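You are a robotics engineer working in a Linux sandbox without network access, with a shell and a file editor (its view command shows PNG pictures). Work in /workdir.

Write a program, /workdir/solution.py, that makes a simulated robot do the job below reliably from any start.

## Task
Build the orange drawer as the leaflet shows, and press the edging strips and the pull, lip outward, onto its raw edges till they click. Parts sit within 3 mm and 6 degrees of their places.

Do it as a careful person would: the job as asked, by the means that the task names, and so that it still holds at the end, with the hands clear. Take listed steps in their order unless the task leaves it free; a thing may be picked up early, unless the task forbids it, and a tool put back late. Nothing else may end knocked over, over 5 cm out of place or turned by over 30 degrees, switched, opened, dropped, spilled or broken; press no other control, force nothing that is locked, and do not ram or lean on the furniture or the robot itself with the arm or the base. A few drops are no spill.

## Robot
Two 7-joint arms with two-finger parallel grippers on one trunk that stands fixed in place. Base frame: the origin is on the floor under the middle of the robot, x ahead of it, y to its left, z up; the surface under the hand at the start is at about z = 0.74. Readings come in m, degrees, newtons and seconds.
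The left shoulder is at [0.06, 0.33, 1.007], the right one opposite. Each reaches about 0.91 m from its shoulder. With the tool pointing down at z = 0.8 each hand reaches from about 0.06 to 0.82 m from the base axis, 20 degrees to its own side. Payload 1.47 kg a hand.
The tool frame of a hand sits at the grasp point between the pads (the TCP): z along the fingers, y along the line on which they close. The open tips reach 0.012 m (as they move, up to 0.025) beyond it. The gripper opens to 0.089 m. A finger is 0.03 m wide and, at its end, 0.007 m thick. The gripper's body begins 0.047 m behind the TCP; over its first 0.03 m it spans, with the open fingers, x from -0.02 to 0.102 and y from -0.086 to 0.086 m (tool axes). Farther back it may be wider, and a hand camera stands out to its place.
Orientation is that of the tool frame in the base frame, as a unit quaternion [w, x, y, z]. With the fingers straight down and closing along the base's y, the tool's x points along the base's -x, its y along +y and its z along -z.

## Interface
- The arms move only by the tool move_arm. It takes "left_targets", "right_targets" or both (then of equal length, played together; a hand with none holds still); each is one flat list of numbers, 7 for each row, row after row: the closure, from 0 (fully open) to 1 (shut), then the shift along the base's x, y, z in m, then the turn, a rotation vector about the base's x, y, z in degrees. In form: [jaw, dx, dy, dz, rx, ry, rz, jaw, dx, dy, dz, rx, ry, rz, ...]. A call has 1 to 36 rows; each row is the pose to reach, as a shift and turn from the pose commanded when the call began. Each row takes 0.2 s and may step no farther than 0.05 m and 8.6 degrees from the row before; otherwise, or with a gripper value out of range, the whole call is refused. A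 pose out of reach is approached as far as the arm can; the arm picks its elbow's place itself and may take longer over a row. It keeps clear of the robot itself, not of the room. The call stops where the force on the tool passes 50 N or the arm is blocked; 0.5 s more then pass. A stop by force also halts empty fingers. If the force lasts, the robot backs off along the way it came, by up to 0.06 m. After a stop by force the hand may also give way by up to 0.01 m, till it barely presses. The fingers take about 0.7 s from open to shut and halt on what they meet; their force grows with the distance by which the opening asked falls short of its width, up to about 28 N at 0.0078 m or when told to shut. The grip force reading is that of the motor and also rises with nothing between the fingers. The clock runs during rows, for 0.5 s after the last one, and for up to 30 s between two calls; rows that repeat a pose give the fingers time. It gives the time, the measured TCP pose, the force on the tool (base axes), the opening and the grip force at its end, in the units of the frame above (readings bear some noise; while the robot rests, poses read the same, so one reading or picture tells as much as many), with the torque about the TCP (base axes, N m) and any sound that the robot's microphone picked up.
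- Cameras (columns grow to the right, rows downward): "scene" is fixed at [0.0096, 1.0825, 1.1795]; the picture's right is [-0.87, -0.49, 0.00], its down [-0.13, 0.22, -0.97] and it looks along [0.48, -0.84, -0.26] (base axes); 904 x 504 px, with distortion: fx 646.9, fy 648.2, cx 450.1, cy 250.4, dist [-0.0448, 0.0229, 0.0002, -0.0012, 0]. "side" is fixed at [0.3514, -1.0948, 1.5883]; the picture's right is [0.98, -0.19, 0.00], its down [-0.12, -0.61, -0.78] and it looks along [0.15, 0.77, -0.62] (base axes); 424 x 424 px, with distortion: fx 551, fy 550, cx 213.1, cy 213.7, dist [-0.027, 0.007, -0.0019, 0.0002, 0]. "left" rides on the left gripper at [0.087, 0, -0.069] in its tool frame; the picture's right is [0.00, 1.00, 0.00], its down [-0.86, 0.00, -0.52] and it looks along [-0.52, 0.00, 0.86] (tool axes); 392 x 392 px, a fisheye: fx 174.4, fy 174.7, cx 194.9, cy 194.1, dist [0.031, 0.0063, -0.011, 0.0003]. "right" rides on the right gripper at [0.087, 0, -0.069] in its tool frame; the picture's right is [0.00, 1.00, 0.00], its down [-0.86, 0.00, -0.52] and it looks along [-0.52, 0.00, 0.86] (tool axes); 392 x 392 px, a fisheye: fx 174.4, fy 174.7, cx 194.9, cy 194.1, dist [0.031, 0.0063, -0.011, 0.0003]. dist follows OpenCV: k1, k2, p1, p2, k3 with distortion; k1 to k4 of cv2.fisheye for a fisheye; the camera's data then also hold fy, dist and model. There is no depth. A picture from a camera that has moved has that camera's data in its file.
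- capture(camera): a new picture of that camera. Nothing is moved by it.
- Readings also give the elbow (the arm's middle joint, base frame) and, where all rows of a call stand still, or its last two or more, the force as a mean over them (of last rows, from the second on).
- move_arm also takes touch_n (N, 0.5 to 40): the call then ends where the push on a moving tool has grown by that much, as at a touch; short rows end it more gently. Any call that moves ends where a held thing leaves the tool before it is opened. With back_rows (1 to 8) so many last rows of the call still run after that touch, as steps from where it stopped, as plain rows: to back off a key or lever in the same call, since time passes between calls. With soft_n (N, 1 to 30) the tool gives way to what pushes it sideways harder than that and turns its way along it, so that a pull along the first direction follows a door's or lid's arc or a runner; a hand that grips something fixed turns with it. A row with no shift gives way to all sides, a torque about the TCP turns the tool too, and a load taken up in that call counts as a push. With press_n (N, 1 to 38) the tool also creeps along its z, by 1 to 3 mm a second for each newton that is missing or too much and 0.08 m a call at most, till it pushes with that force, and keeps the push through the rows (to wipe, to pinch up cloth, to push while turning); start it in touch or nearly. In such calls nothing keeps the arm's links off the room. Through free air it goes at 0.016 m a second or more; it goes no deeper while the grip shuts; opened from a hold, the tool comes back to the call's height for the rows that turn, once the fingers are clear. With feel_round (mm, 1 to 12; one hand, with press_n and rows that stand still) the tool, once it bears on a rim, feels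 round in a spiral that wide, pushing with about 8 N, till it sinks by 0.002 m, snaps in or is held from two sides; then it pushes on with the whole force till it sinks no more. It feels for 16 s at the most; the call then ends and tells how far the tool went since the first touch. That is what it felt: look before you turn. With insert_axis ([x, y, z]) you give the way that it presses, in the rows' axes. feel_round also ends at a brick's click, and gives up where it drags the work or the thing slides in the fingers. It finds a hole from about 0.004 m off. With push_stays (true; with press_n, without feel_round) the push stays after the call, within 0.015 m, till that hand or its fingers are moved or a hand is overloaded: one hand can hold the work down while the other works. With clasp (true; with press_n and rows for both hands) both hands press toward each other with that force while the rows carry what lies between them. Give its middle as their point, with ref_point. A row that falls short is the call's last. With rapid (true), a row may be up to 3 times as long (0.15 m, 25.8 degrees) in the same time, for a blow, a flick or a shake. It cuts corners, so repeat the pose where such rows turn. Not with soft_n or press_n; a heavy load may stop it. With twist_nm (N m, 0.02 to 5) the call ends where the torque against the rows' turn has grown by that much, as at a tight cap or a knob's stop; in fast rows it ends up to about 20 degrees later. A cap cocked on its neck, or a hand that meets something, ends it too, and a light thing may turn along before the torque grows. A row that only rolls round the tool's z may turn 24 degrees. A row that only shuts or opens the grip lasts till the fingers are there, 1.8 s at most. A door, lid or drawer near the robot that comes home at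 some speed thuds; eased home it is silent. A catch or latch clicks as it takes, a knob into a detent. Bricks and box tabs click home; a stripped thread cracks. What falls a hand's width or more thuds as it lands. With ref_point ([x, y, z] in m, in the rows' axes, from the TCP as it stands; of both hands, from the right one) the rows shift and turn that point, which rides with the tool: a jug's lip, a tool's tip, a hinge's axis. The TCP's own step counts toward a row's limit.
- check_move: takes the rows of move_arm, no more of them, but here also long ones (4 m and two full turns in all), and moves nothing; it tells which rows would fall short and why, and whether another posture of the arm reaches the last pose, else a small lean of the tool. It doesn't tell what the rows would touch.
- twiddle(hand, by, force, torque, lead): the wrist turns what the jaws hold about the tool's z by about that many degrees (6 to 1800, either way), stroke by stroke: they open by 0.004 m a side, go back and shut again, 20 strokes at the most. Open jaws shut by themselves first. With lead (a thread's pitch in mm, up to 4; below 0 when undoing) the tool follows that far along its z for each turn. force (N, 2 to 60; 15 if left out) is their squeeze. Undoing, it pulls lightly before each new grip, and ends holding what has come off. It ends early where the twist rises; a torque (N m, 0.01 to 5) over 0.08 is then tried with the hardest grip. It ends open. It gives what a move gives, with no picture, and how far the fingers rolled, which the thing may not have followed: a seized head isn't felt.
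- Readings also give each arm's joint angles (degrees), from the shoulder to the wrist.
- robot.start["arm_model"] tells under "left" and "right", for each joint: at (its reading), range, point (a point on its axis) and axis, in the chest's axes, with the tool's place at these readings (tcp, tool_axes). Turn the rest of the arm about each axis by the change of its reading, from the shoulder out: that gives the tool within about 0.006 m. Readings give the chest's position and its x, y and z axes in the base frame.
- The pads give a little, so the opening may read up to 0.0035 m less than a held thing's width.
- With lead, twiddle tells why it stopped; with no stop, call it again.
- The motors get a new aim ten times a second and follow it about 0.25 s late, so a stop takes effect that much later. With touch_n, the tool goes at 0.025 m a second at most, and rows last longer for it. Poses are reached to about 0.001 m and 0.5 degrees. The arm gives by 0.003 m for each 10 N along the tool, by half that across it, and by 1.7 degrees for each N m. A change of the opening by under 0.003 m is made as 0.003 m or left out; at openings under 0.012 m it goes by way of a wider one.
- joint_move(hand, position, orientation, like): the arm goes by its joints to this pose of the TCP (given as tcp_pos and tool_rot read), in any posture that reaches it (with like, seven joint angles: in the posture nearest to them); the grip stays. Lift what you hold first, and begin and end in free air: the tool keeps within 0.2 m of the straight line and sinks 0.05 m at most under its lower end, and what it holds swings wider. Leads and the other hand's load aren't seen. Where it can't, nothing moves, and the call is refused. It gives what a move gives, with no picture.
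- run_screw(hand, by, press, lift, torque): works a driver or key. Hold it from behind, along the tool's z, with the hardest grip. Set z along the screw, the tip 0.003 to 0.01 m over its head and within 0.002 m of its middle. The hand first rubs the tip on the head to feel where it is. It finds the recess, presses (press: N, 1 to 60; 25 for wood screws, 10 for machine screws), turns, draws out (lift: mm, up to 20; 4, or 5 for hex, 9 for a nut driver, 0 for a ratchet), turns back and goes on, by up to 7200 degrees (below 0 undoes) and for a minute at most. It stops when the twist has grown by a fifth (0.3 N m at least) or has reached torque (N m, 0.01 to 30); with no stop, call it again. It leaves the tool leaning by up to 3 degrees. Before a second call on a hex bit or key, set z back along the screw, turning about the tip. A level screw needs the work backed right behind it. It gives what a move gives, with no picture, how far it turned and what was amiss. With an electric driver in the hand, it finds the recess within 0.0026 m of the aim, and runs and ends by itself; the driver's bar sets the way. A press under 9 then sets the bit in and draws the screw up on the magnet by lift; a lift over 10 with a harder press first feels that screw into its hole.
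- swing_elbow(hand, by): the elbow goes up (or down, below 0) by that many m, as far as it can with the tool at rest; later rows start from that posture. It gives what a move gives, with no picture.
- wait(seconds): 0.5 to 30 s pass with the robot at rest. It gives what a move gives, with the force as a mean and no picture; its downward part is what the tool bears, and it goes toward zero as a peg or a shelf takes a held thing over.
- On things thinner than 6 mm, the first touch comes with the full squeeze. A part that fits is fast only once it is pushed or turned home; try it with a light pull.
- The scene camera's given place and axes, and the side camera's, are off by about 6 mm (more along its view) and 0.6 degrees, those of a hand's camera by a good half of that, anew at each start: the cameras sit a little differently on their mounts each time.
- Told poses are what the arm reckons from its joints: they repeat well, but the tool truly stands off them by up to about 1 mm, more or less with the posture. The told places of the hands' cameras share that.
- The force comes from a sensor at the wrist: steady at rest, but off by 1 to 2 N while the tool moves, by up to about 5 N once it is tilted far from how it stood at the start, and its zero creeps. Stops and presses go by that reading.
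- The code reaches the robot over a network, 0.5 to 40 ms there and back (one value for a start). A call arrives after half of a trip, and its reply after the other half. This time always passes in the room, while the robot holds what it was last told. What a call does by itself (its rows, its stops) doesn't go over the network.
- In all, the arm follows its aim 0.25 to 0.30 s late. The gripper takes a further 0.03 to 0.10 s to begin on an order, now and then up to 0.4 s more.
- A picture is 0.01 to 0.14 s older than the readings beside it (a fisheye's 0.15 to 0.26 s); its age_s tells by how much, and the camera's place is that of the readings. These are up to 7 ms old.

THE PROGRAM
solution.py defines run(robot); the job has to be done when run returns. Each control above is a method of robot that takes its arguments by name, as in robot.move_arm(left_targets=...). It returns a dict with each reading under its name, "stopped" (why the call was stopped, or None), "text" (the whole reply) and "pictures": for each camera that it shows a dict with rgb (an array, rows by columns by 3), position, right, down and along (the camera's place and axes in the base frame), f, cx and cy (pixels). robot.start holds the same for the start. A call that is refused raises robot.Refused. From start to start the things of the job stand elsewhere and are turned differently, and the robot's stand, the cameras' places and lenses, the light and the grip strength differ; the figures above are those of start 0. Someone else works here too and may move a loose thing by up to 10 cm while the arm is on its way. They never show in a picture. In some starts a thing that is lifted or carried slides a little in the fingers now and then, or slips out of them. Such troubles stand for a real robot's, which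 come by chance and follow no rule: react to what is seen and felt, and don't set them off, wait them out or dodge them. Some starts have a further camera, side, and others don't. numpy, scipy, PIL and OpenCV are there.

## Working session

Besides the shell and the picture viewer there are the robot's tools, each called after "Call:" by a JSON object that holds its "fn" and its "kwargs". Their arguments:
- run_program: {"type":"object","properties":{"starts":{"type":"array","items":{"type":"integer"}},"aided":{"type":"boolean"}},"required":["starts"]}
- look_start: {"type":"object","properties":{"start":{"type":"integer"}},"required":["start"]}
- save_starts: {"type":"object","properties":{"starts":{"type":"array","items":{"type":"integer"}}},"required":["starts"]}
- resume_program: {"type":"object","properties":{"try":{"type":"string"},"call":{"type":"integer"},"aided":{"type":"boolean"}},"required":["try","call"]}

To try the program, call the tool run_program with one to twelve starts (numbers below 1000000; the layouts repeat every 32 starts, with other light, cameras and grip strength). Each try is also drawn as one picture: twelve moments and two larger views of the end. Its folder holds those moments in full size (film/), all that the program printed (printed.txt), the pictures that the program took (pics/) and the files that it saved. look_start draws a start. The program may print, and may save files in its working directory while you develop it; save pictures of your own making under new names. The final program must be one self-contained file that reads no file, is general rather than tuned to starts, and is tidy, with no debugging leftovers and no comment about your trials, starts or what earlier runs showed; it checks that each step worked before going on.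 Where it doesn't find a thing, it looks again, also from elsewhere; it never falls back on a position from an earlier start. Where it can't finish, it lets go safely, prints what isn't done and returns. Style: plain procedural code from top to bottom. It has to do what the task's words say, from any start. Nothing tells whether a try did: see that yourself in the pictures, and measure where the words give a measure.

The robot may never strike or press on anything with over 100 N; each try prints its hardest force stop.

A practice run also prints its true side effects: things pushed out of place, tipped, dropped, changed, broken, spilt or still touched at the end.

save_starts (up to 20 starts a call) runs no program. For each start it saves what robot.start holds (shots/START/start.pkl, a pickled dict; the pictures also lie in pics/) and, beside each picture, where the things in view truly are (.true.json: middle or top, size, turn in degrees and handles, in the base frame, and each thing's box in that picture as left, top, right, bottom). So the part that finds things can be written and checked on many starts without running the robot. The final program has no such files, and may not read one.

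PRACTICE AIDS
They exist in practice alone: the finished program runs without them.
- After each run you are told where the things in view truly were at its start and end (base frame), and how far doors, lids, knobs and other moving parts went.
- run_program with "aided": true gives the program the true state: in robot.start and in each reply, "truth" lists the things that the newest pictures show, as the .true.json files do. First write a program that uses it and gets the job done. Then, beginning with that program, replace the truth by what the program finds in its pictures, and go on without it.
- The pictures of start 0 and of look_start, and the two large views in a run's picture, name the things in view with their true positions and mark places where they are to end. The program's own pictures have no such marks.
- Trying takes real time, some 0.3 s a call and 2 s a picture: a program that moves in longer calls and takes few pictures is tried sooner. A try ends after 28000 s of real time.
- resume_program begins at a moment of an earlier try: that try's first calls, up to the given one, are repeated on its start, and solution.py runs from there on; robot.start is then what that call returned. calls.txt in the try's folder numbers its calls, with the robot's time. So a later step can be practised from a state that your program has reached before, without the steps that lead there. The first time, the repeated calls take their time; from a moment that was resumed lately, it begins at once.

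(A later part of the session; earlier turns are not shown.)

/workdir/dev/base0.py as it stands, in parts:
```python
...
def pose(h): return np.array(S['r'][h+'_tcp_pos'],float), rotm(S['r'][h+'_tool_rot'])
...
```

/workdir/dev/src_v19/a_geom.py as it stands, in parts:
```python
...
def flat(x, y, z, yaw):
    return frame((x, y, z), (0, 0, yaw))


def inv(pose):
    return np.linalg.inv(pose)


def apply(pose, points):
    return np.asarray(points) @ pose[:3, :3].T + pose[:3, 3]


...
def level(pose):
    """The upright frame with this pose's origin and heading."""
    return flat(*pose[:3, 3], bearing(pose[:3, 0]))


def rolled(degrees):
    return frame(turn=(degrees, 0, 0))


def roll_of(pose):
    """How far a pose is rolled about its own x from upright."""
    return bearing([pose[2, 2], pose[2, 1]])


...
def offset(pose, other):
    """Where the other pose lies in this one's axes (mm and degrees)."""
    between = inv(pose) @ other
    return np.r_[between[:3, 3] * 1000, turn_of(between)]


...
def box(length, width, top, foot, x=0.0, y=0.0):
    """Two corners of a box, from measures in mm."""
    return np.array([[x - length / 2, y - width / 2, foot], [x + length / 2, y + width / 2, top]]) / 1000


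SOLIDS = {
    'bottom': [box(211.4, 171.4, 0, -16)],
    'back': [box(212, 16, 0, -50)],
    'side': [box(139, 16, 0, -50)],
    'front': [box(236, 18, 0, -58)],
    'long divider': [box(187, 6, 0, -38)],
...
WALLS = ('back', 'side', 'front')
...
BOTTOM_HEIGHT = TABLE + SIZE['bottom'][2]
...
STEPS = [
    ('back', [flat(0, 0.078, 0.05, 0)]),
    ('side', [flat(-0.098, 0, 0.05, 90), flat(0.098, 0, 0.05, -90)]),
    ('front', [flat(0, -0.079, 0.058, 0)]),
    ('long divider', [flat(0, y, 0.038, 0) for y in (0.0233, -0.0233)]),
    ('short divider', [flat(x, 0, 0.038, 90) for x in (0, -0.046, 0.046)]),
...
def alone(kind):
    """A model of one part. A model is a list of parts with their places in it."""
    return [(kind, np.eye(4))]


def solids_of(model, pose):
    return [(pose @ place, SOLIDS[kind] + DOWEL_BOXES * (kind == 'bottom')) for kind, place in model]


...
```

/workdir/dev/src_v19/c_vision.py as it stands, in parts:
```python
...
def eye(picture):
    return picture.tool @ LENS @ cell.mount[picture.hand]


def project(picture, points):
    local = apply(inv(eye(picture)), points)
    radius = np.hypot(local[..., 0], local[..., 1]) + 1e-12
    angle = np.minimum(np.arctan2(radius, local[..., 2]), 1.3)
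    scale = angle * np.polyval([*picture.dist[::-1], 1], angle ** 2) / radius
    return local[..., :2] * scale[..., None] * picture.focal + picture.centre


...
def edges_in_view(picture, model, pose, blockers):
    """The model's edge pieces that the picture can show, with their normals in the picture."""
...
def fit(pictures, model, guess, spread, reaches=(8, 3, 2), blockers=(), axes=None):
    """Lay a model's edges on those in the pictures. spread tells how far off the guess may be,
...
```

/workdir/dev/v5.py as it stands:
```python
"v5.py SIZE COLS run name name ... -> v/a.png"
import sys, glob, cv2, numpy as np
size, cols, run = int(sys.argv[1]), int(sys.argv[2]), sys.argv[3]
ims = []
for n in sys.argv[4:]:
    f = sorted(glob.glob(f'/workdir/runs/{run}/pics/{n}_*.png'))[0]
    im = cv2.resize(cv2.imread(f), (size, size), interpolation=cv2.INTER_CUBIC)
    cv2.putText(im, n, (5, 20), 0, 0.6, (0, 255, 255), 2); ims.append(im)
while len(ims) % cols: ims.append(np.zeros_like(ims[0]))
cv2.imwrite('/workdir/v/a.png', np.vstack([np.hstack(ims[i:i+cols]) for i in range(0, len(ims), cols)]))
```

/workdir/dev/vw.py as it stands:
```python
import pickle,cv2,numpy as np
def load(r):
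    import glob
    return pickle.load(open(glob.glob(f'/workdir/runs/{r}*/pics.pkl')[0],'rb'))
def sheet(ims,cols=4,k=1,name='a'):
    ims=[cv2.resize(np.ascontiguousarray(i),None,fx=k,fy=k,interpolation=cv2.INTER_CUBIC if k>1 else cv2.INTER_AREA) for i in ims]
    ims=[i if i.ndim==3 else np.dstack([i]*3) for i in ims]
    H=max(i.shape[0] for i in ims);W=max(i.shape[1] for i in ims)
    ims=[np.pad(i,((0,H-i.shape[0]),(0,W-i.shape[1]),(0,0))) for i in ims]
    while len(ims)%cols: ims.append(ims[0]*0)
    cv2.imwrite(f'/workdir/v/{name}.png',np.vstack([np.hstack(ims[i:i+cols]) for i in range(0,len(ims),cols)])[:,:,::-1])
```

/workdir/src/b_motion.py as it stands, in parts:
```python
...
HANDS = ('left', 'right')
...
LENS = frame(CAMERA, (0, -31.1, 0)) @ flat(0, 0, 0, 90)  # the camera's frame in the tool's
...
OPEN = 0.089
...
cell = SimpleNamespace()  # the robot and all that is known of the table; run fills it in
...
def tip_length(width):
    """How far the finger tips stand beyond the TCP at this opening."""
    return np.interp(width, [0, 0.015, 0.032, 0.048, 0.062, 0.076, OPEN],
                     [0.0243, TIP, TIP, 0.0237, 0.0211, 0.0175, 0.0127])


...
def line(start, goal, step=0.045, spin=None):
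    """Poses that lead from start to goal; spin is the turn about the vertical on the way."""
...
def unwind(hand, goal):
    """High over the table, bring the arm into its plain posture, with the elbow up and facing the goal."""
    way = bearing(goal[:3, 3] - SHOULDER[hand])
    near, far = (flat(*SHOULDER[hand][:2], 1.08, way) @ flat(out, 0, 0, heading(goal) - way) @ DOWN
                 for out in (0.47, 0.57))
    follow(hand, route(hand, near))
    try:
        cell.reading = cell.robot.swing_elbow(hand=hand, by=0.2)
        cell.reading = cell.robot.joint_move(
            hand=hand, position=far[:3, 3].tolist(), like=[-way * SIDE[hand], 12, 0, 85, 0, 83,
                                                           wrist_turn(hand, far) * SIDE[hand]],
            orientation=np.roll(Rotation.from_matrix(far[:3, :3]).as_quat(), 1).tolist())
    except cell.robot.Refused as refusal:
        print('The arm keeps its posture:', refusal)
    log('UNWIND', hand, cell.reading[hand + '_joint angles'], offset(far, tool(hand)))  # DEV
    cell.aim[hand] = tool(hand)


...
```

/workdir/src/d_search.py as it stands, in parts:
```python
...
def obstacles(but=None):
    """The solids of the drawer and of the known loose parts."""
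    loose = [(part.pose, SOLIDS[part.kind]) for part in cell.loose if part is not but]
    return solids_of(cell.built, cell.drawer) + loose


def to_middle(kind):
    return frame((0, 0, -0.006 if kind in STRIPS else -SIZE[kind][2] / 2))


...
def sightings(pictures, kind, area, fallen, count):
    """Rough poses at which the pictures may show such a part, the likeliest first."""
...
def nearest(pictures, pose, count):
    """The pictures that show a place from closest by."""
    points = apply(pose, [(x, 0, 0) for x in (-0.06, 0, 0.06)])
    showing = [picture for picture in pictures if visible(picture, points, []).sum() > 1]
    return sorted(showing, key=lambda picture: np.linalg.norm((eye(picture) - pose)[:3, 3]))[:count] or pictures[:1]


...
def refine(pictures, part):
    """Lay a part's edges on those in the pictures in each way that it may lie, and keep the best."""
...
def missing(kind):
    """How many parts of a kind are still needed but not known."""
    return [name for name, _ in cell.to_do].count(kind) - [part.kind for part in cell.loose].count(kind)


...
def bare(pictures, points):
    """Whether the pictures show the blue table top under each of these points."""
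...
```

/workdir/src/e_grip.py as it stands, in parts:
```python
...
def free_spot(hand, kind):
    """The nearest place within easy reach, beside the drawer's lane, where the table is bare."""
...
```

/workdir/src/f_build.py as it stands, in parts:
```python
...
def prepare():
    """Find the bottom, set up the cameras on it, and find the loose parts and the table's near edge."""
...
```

View /workdir/v/a.png

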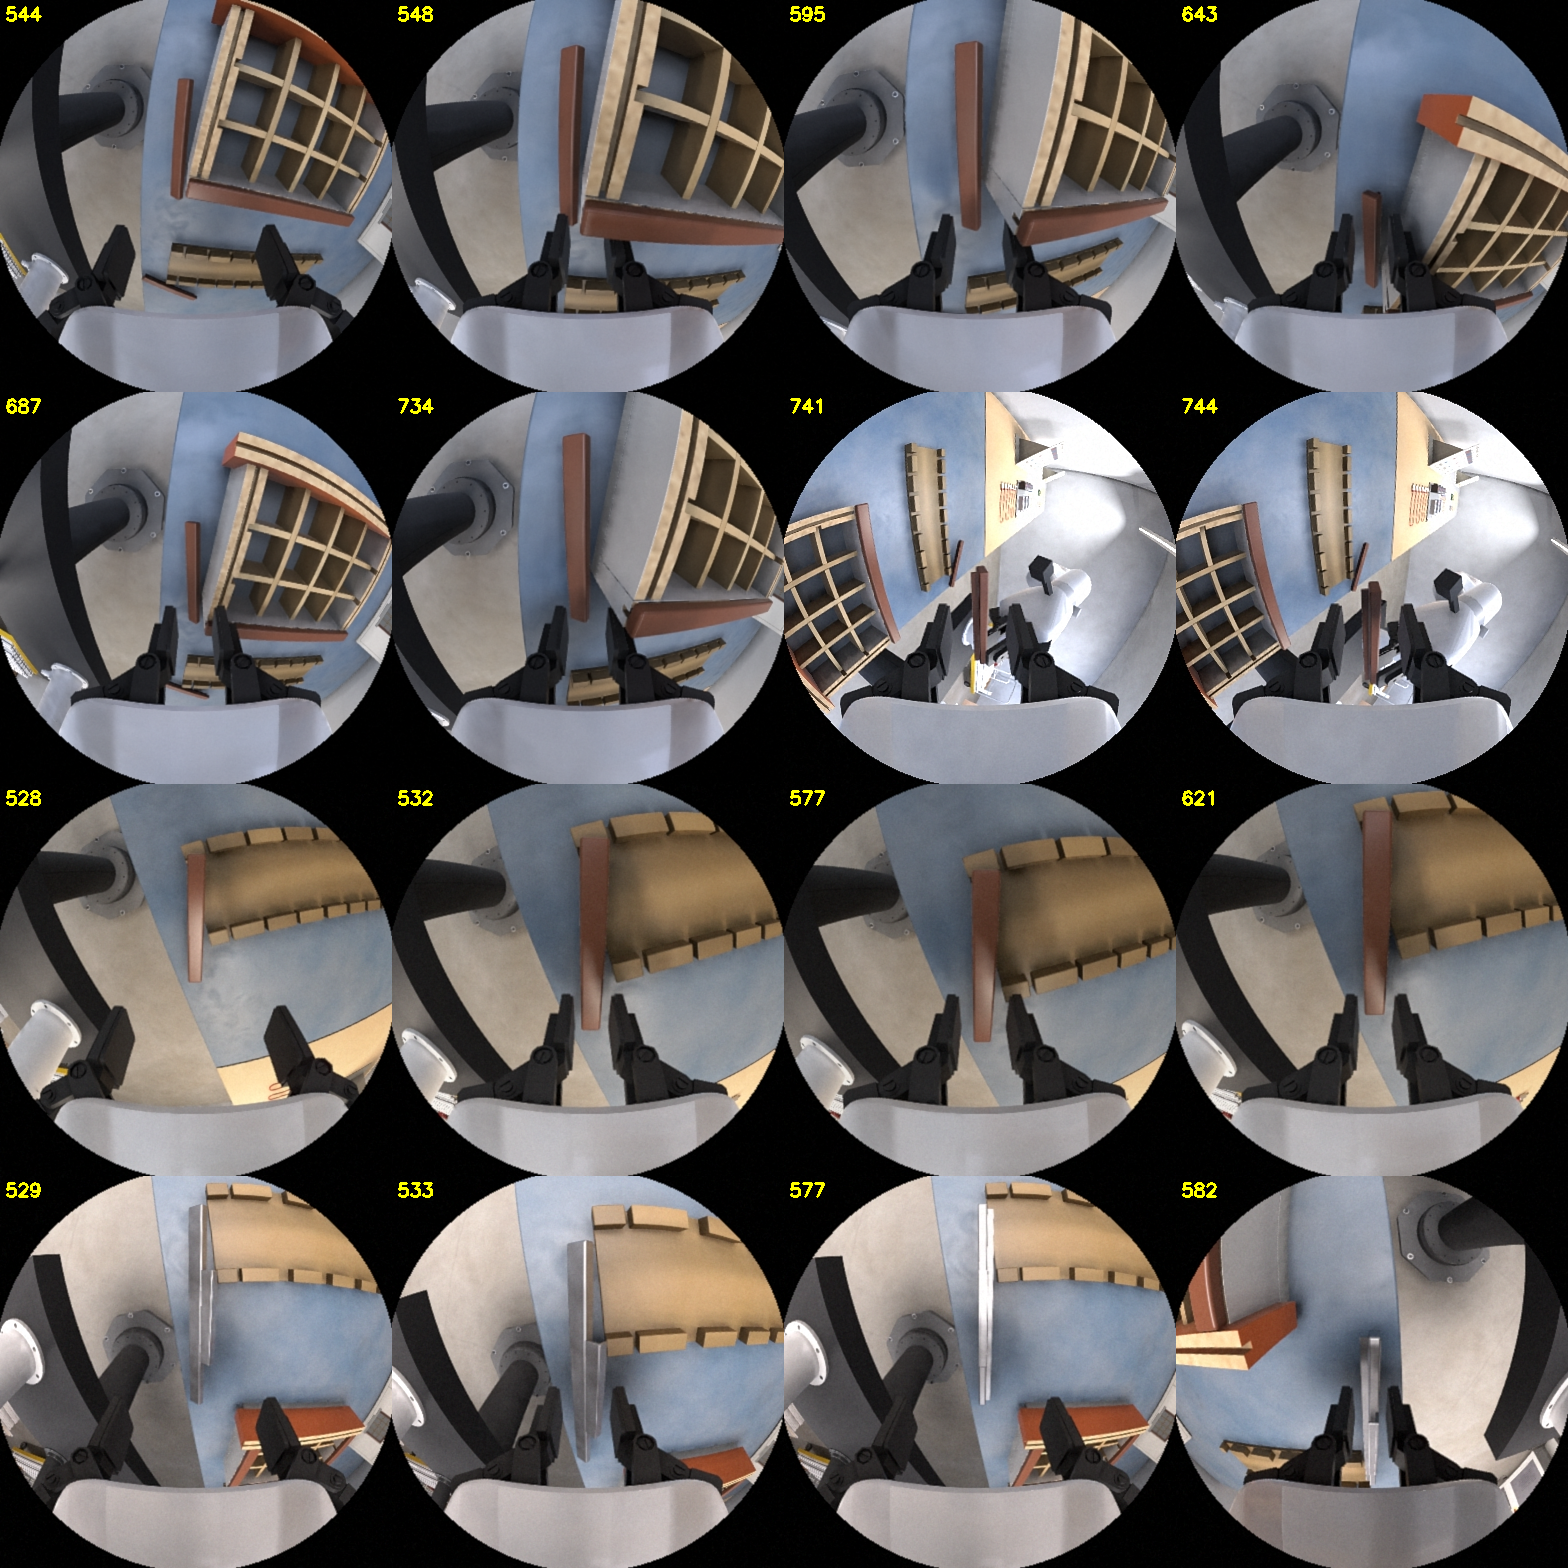

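```bash
cd /workdir && cat dev/off.py dev/s4.py; nproc; free -g | head -2; python3 -c "import mujoco" ; python3 -V; du -sh runs; df -h . | tail -1
```

```text
"offline access to the program's layers and to the pictures of a run"
import glob,pickle,os,sys,time
from vw import sheet
for f in sorted(glob.glob('/workdir/src/[a-y]_*.py')): exec(compile(open(f).read(),f,'exec'))
if 'run' not in globals(): run=None
exec(open('/workdir/src/z_dev.py').read())
log=lambda *a: print(*[round(float(x),2) if isinstance(x,(float,np.floating)) else x for x in a])
def rundir(r):
    return f"/workdir/runs/{r}"
def pics(r):
    out=[];dr=rundir(r)
    files=sorted([f for f in glob.glob(dr+'/pics/*.png') if not os.path.basename(f).startswith('000_')],key=lambda f:int(os.path.basename(f).split('_')[0]))
    for d,f in zip(pickle.load(open(dr+'/pics.pkl','rb')),files):
        p=SimpleNamespace(**d); p.file=f
        p.rgb=np.ascontiguousarray(cv2.imread(f)[:,:,::-1])
        p.image=p.rgb.astype(np.float32)@np.array([[0.33, 1, -0.5], [0.34, 0, 1], [0.33, -1, -0.5]], np.float32);out.append(p)
        p.image[...,1:]-=p.image[...,:1]*pickle.loads(p.state).get("tint",{}).get(p.hand,0)
    return out
def at(p): vars(cell).update(pickle.loads(p.state)); DEV.truth=p.truth; return p
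def draw(p,items,k=2,blockers=()):
    im=cv2.resize(p.rgb,None,fx=k,fy=k,interpolation=cv2.INTER_CUBIC)
    for n,(model,T) in enumerate(items):
        m,h,_=edges_in_view(p,model,T,[b for j,(M,U) in enumerate(items) if j!=n for b in solids_of(M,U)])
        for a,b in zip(project(p,m-h*.35),project(p,m+h*.35)):
            cv2.line(im,tuple(np.int32(((a+.5)*k-.5)*16)),tuple(np.int32(((b+.5)*k-.5)*16)),[(0,255,0),(255,0,255),(0,255,255)][n%3],1,cv2.LINE_AA,4)
    return im
def state_items(p):
    it=[(cell.built,cell.drawer)]
    if cell.held[p.hand]: it.append((alone(cell.held[p.hand].kind),p.tool@cell.held[p.hand].grip))
    return it+[(alone(q.kind),q.pose) for q in cell.loose]
def data(r):
    "pictures of a dataset run by stage, with final mounts"
    P=pics(r); st=[pickle.loads(p.state)['stage'] for p in P]
    at(P[-1]); T=pickle.loads(P[0].state)['loose']
    return P,st,T
"replay the stray searches of a run: s4.py 014_37[:pic]"
from off import *
import re
for a in sys.argv[1:]:
    r=a.split(':')[0].replace('_','_start'); P=pics(r); L=open(rundir(r)+'/log.txt').read()
    ev=[(int(i),k) for i,k in re.findall(r'p(\d+)\] found ([a-z ]+?) [-+]',L) if int(i)>30]
    ev=[e for e in ev if e[0]==int(a.split(':')[1])] if ':' in a else ev[:1]
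    for i,kind in ev:
        at(P[i]); last=cell.last_seen[kind]; Q=P[i-4:i+1]; t=time.time()
        C=sightings(Q,kind,last[:2,3]+[[-.26],[.26]],True,6)
        for c in C: refine(nearest(Q,c.pose,5),c)
        T=[np.array(x['centre']) for q in Q for x in q.truth if NAME.get(x['name'])==kind]
        C.sort(key=lambda c:-c.score-.5*c.ends-c.contrast)
        print(a,i,kind,'%.0fs'%(time.time()-t),' '.join('%.0f/%.0f/%.0f(r%.0f d%.0f)'%(c.contrast*100,c.score*100,c.ends*100,roll_of(c.pose),min([np.linalg.norm((c.pose@to_middle(kind))[:3,3]-x) for x in T]+[.999])*1000) for c in C[:4]))
2
               total        used        free      shared  buff/cache   available
Mem:               3           0           3           0           0           3
Python 3.13.15
3.4G	runs
/dev/vda        252G  5.5G   76G   7% /
```

View /workdir/runs/020_start116/film.png

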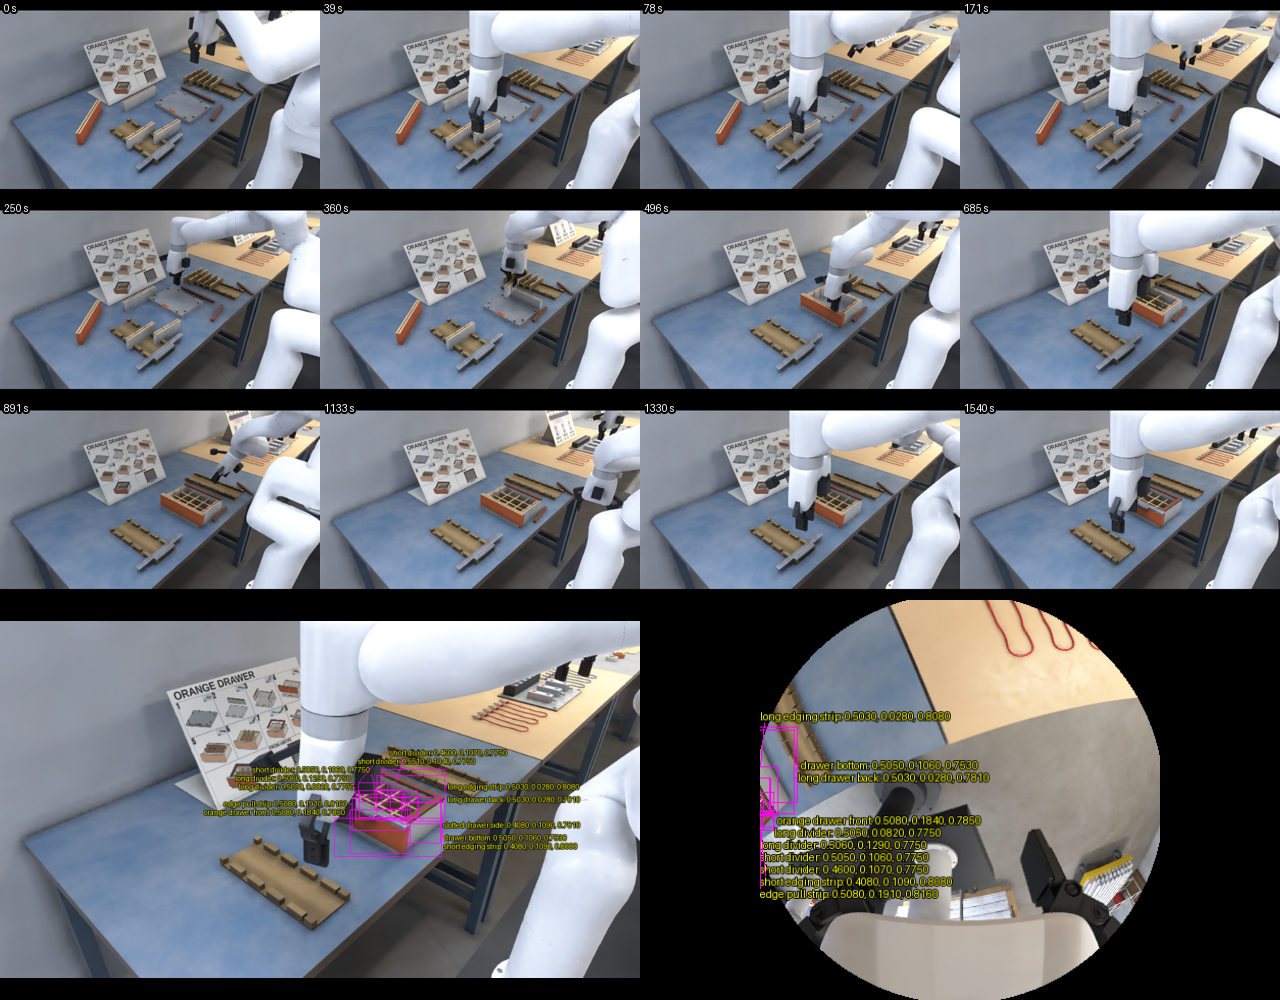

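```bash
cd /workdir/dev && cat vw.py && cat > rp.py <<'EOF'
"offline replay from the png and json files of any run"
import glob,pickle,os,sys,time,json
for f in sorted(glob.glob('/workdir/src/[a-y]_*.py')): exec(compile(open(f).read(),f,'exec'))
exec(open('/workdir/src/z_dev.py').read())
VERBOSE=[False]
def log(*a):
    if VERBOSE[0]: print(*[round(float(x),2) if isinstance(x,(float,np.floating)) else x for x in a])
MIX=np.array([[0.33, 1, -0.5], [0.34, 0, 1], [0.33, -1, -0.5]], np.float32)
def rdir(r): return '/workdir/runs/'+r.replace('_','_start')
def files(r):
    return {int(os.path.basename(f).split('_')[0]):f for f in sorted(glob.glob(rdir(r)+'/pics/*.png'),key=lambda f:int(os.path.basename(f).split('_')[0])) if not os.path.basename(f).startswith('000_')}
def load(f,width=0.089):
    d=json.load(open(f[:-3]+'json')); hand='left' if 'left' in f else 'right'
    E=np.eye(4); E[:3,:3]=Rotation.from_matrix(np.array([d['right'],d['down'],d['along']]).T).as_matrix(); E[:3,3]=d['position']
    rgb=np.ascontiguousarray(cv2.imread(f)[:,:,::-1]); mix=MIX.copy(); mix[:,1:]-=mix[:,:1]*cell.tint[hand]; half=width*500
    fingers=[box(34,16,tip_length(width)*1000+1,-70,y=s*(half+7.5)) for s in (-1,1)]+[box(36,45,-18,-70,y=s*(half+24)) for s in (-1,1)]
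    return SimpleNamespace(hand=hand,tool=E@inv(LENS),image=rgb.astype(np.float32)@mix,rgb=rgb,gripper=fingers+[box(76,150,-48,-200)],focal=np.array([d['f'],d['fy']]),centre=np.array([d['cx'],d['cy']]),dist=d['dist'],n=int(os.path.basename(f).split('_')[0]))
def fresh():
    vars(cell).clear()
    vars(cell).update(clicked=False,unsure=True,turning_x=.48,drawer=flat(.52,0,BOTTOM_HEIGHT,0),built=alone('bottom'),to_do=[(k,p) for k,ps in STEPS for p in ps],loose=[],racks=[],last_seen={},blocked=[],views=[],jaw={h:OPEN for h in HANDS},held={h:None for h in HANDS},mount={h:np.eye(4) for h in HANDS},tint={h:np.zeros(2) for h in HANDS})
QUEUE=[]
def look_from(hand,pose):
    f=QUEUE.pop(0); assert hand in f,(hand,f)
    return load(f)
def prepared(r,again=False):
    "the state after prepare()"
    fresh(); F=files(r); c=f'/workdir/dev/cache/{r}.pkl'
    if again or not os.path.exists(c):
        QUEUE[:]=F.values(); prepare(); s=dict(vars(cell)); s['views']=[p.n for p in cell.views]; pickle.dump(s,open(c,'wb'))
    vars(cell).update(pickle.load(open(c,'rb'))); cell.views=[load(F[n]) for n in cell.views]
    return F
def draw(p,items,k=2):
    im=cv2.resize(p.rgb,None,fx=k,fy=k,interpolation=cv2.INTER_CUBIC)
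    for n,(model,T) in enumerate(items):
        m,h,_=edges_in_view(p,model,T,[b for j,(M,U) in enumerate(items) if j!=n for b in solids_of(M,U)])
        for a,b in zip(project(p,m-h*.35),project(p,m+h*.35)):
            cv2.line(im,tuple(np.int32(((a+.5)*k-.5)*16)),tuple(np.int32(((b+.5)*k-.5)*16)),[(0,255,0),(255,0,255),(0,255,255)][min(n,1+n%2)],1,cv2.LINE_AA,4)
    return im
def ortho(p,z,area,res=.00025):
    x,y=np.meshgrid(np.arange(area[0][0],area[1][0],res),np.arange(area[1][1],area[0][1],-res))
    px=project(p,np.dstack([x,y,np.full(x.shape,z)])).astype(np.float32)
    return cv2.remap(p.rgb,px,None,cv2.INTER_CUBIC)
def show(rows): cv2.imwrite('/workdir/v/a.png',np.vstack([np.hstack(r) for r in rows])[:,:,::-1])
EOF
mkdir -p cache && cat > p1.py <<'EOF'
from rp import *
for d in sorted(glob.glob('/workdir/runs/'+sys.argv[1]+'_*')):
    r=os.path.basename(d).replace('start',''); t=time.time()
    try: prepared(r); print(r,'%.0fs'%(time.time()-t),len(cell.loose),[k for k in SOLIDS if k!='bottom' and missing(k)],flush=True)
    except Exception as e: print(r,'ERR',repr(e))
EOF
export OMP_NUM_THREADS=1 OPENBLAS_NUM_THREADS=1; (python3 p1.py 019 > /tmp/p19.txt &  python3 p1.py 020 > /tmp/p20.txt; wait); cat /tmp/p19.txt /tmp/p20.txt
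```

```text
import pickle,cv2,numpy as np
def load(r):
    import glob
    return pickle.load(open(glob.glob(f'/workdir/runs/{r}*/pics.pkl')[0],'rb'))
def sheet(ims,cols=4,k=1,name='a'):
    ims=[cv2.resize(np.ascontiguousarray(i),None,fx=k,fy=k,interpolation=cv2.INTER_CUBIC if k>1 else cv2.INTER_AREA) for i in ims]
    ims=[i if i.ndim==3 else np.dstack([i]*3) for i in ims]
    H=max(i.shape[0] for i in ims);W=max(i.shape[1] for i in ims)
    ims=[np.pad(i,((0,H-i.shape[0]),(0,W-i.shape[1]),(0,0))) for i in ims]
    while len(ims)%cols: ims.append(ims[0]*0)
    cv2.imwrite(f'/workdir/v/{name}.png',np.vstack([np.hstack(ims[i:i+cols]) for i in range(0,len(ims),cols)])[:,:,::-1])
019_100 30s 12 ['side']
019_101 29s 13 []
019_102 31s 13 []
019_103 32s 13 []
019_104 31s 13 []
019_105 30s 13 []
019_106 29s 13 []
019_107 34s 12 ['side']
019_108 33s 13 []
019_109 33s 13 []
019_110 32s 13 []
019_111 29s 13 []
020_112 29s 13 []
020_113 30s 13 []
020_114 30s 13 []
020_115 31s 13 []
020_116 28s 13 []
020_117 31s 13 []
020_118 33s 13 []
020_119 34s 13 []
020_120 34s 13 []
020_121 31s 13 []
020_122 35s 12 ['side']
020_123 31s 13 []
```

```bash
cd /workdir/dev && cat > k1.py <<'EOF'
from rp import *
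def grid(im,area,res,x0,y0):
    im=im.copy()
    for x in np.arange(-.2,.21,.01):
        c=int((x0+x-area[0][0])/res); cv2.line(im,(c,0),(c,8+12*(round(x*100)%5==0)),(255,255,0),1)
    for y in np.arange(-.1,.11,.01):
        c=int((area[1][1]-y0-y)/res); cv2.line(im,(0,c),(8+12*(round(y*100)%5==0),c),(255,255,0),1)
    return im
rows=[]
for r,ns,x0,y0 in (('020_121',(522,524),.52,.415),('020_113',(522,524),.5515,-.215)):
    F=prepared(r); area=[[x0-.19,y0-.06],[x0+.19,y0+.06]]
    P=sorted([load(F[n]) for n in F if 519<n<530],key=lambda p:np.hypot(*(eye(p)[:2,3]-(x0,y0))))
    print(eye(P[0])[:3,3]-(x0,y0,0))
    rows.append([grid(ortho(P[0],.761,area),area,.00025,x0,y0)[:480,:1520]])
show(rows)
EOF
python3 k1.py
```

```text
[-0.06 -0.05  0.94]
[ 0.03 -0.05  0.93]
```

View /workdir/v/a.png

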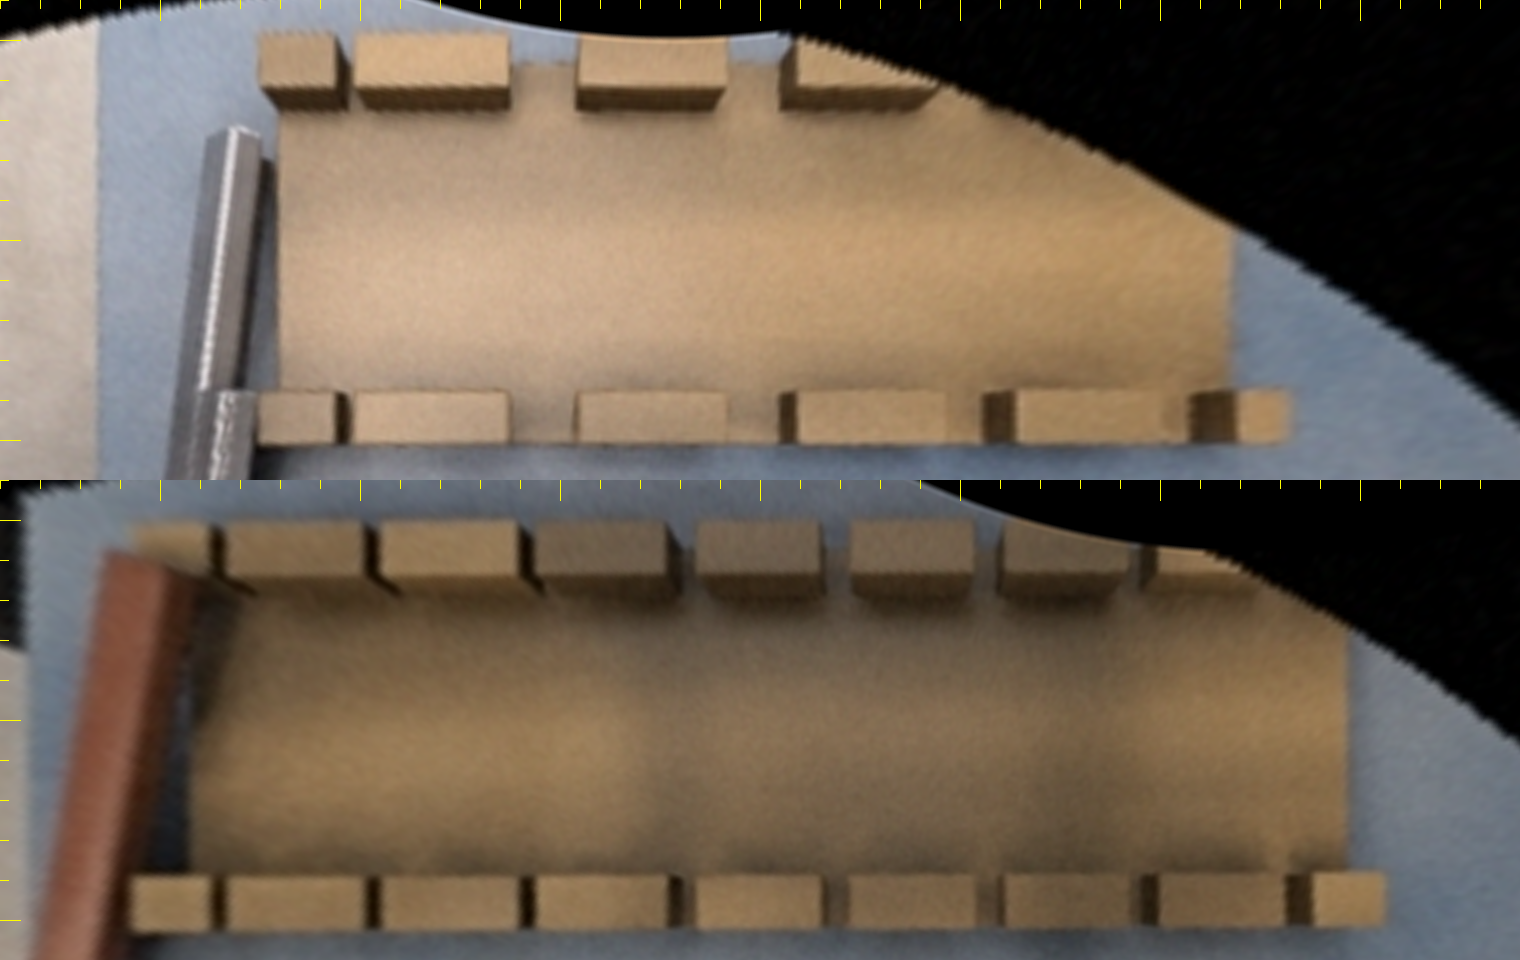

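```bash
cd /workdir/dev && cat > k2.py <<'EOF'
from rp import *
F=prepared('020_118')
cell.drawer=flat(.506,.107,BOTTOM_HEIGHT,-78); 
for _ in range(4): cell.built.append(cell.to_do.pop(0))
cell.loose=[p for p in cell.loose if p.kind not in WALLS and p.kind!='long strip' and not (p.kind=='long divider' and p.pose[0,3]<.72)]
Q=[load(F[n]) for n in (273,275,278,280,282)]; kind='long divider'; print([eye(p)[:3,3] for p in Q])
t=time.time(); C=sightings(Q,kind,np.array([.69,-.215])+[[-.26],[.26]],True,6); print(time.time()-t)
for c in C:
    a=offset(np.eye(4),level(c.pose@to_middle(kind))); r0=roll_of(c.pose); refine(nearest(Q,c.pose,5),c)
    print(a,r0,'%.0f/%.0f/%.0f'%(c.contrast*100,c.score*100,c.ends*100),roll_of(c.pose),(c.pose@to_middle(kind))[:3,3]*1000,time.time()-t)
for ns in ((273,275,278,280,282),(284,287,289,291,293)):
  Q=[load(F[n]) for n in ns]
  for roll in (30,45,60):
    s=fit(Q,alone(kind),flat(.667,-.216,.777,-90)@rolled(roll)@inv(to_middle(kind)),(2,2,3,2,2.5,1),(8,3,2),obstacles()); print(s.score,s.ends,roll_of(s.pose),(s.pose@to_middle(kind))[:3,3]*1000)
EOF
python3 k2.py
```

```text
[array([ 0.62, -0.22,  0.97]), array([ 0.74, -0.32,  0.97]), array([ 0.74, -0.12,  0.97]), array([ 0.5 , -0.12,  0.97]), array([ 0.5 , -0.32,  0.97])]
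1.4495155811309814
[ 738. -217.  795.    0.    0.   90.] 0.0 43/63/50 -1.9689640566463533 [ 737.7  -214.54  776.21] 5.030097007751465
[ 519.61 -471.18  795.      0.      0.    177.  ] 0.0 30/38/42 -132.68413997720918 [ 521.12 -467.5   805.2 ] 7.352198839187622
[517.42  21.44 803.     0.     0.     9.  ] 89.99999999999999 30/77/59 42.46945318452205 [516.91  21.85 791.58] 8.565122127532959
[ 600.04 -471.31  795.      0.      0.      3.  ] 0.0 29/39/39 125.54989346828513 [ 601.09 -476.92  786.53] 11.049813985824585
[ 710.2  -471.55  795.      0.      0.      3.  ] 0.0 27/65/50 132.27649716275513 [ 709.83 -471.15  802.25] 12.368713617324829
[ 785.98 -471.12  795.      0.      0.    177.  ] 0.0 22/64/55 -141.07451970091742 [ 786.86 -470.58  811.28] 13.744914293289185
0.7607347460960185 0.696338679290817 29.844843412493557 [ 666.47 -215.13  779.63]
0.5912241736592415 0.32348275698429485 39.54127464008312 [ 664.23 -214.81  777.36]
0.4942982144705478 0.40561467734172013 53.11691809598395 [ 666.88 -213.88  780.93]
0.8465445219086277 0.7713823825510148 29.217871289918524 [ 666.29 -216.46  778.55]
0.7341499279173418 0.585848597741546 37.46085058363947 [ 665.86 -216.33  780.56]
0.5439952294073003 0.4980256039200527 59.36830263112814 [ 669.97 -215.88  776.82]
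```

```bash
cd /workdir && ls runs/020_start116/pics | grep png | sed 's/.png//; s/_left/L/; s/_right/R/' | tr '\n' ' ' | cut -c150-440; python3 - <<'EOF'
import glob,os,subprocess
n=[os.path.basename(f)[:3] for f in sorted(glob.glob('/workdir/runs/020_start116/pics/*.png'))][31:]
subprocess.run(['python3','dev/v5.py','260','6','020_start116']+[n[i] for i in (4,7,12,15,16,17,18,21,22,23,24,25,26,27,28,29,30,31)])
EOF
```

```text
067R 069R 071R 074R 076R 078R 080R 083R 085R 088R 092R 106L 110R 112R 114R 117R 119R 121R 123R 125R 128R 130R 134R 144R 146R 148R 150R 152R 155R 157R 161R 174L 182R 184R 186R 194L 196L 202L 205L 215L 227L 229L 236L 239L 249L 261L 263L 268L 271L 281L 293L 295L 300L 304L 311L 324R 326R 331R 3
```

View /workdir/v/a.png

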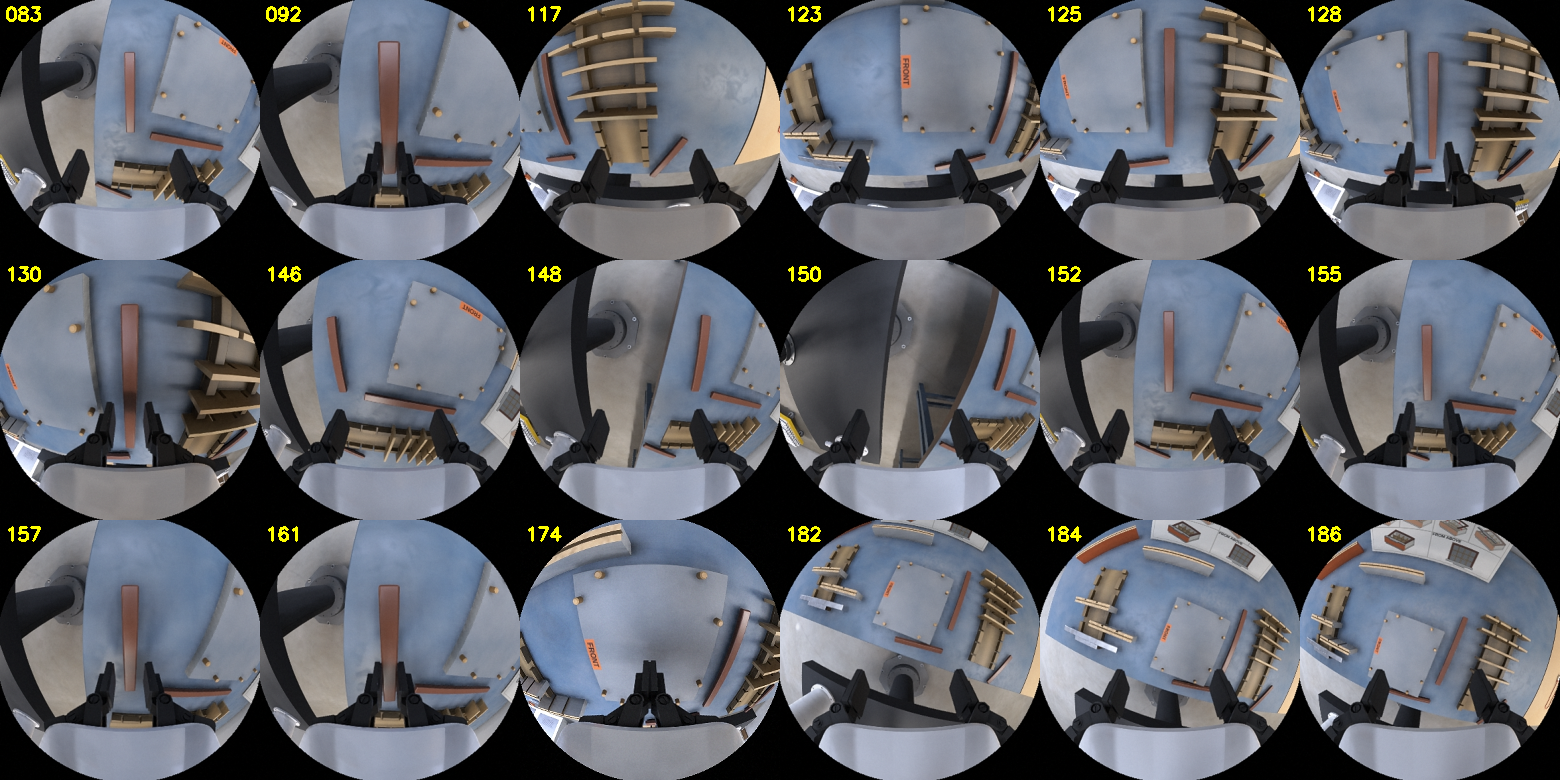

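```bash
cd /workdir/dev && cat > k3.py <<'EOF'
from rp import *
ims=[]
for d in sorted(glob.glob('/workdir/runs/019_*')+glob.glob('/workdir/runs/020_*')):
    r=os.path.basename(d).replace('start',''); prepared(r)
    x,y=np.meshgrid(np.arange(1.0,.1,-.005),np.arange(.7,-.6,-.005),indexing='ij')
    b=bare(cell.views,np.c_[x.ravel(),y.ravel()][:30000]); b=np.r_[b,bare(cell.views,np.c_[x.ravel(),y.ravel()][30000:])].reshape(x.shape)
    im=np.dstack([b*160]*3).astype(np.uint8)
    out=[]
    for hand,kind in (('left','pull'),('right','long strip')):
        tool=lambda h: flat(cell.drawer[0,3]-.12,cell.drawer[1,3],.8,0)
        s=free_spot(hand,kind); out.append(s is not None)
        if s is not None:
            a,c=[(int((.7-p[1])/.005),int((1-p[0])/.005)) for p in apply(s,[[-.11,0,0],[.11,0,0]])]; cv2.line(im,a,c,(255,0,0),2)
    cv2.putText(im,r[4:],(3,14),0,.5,(255,255,0)); ims.append(im)
    if not all(out): print(r,out)
show([ims[i:i+6] for i in range(0,24,6)])
EOF
time python3 k3.py
```

```text
Traceback (most recent call last):
  File "/workdir/dev/k3.py", line 11, in <module>
    s=free_spot(hand,kind); out.append(s is not None)
  File "/workdir/src/e_grip.py", line 254, in free_spot
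    for spot in sorted(spots, key=lambda spot: np.linalg.norm((spot - tool(hand))[:2, 3])):
                ~~~~~~^^^^^^^^^^^^^^^^^^^^^^^^^^^^^^^^^^^^^^^^^^^^^^^^^^^^^^^^^^^^^^^^^^^^
  File "/workdir/src/e_grip.py", line 254, in <lambda>
    for spot in sorted(spots, key=lambda spot: np.linalg.norm((spot - tool(hand))[:2, 3])):
                                                                      ~~~~^^^^^^
  File "/workdir/src/b_motion.py", line 20, in tool
    w, x, y, z = cell.reading[hand + '_tool_rot']
                 ^^^^^^^^^^^^
AttributeError: 'types.SimpleNamespace' object has no attribute 'reading'

real	0m0.759s
user	0m0.912s
sys	0m0.048s
```

View /workdir/v/a.png

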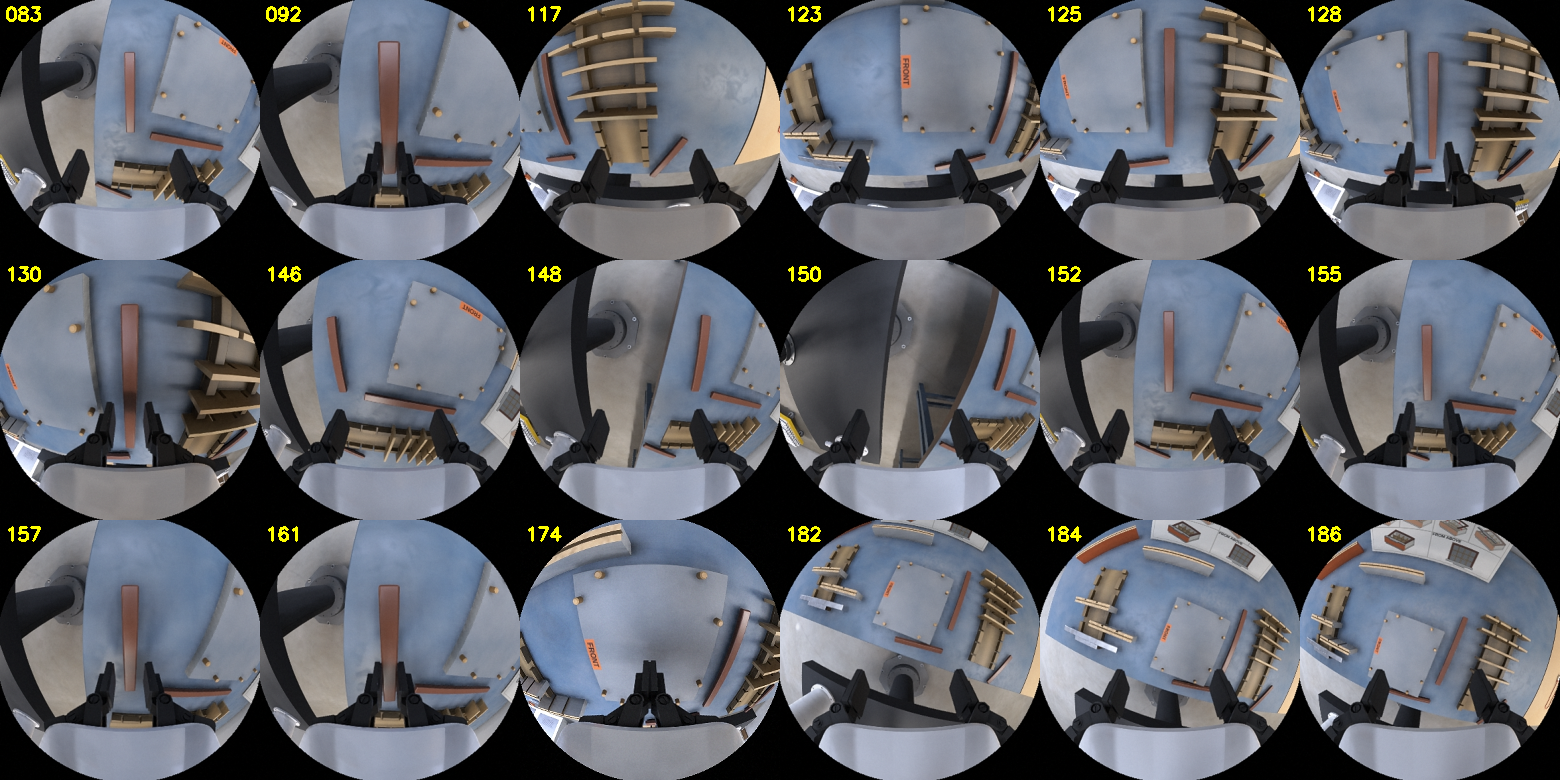

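```bash
cd /workdir/dev && sed -i "s/^from rp import \*/exec(open('rp.py').read())/" k3.py && time python3 k3.py
```

```text
020_113 [True, False]
020_116 [True, False]
real	0m25.985s
user	0m25.759s
sys	0m0.416s
```

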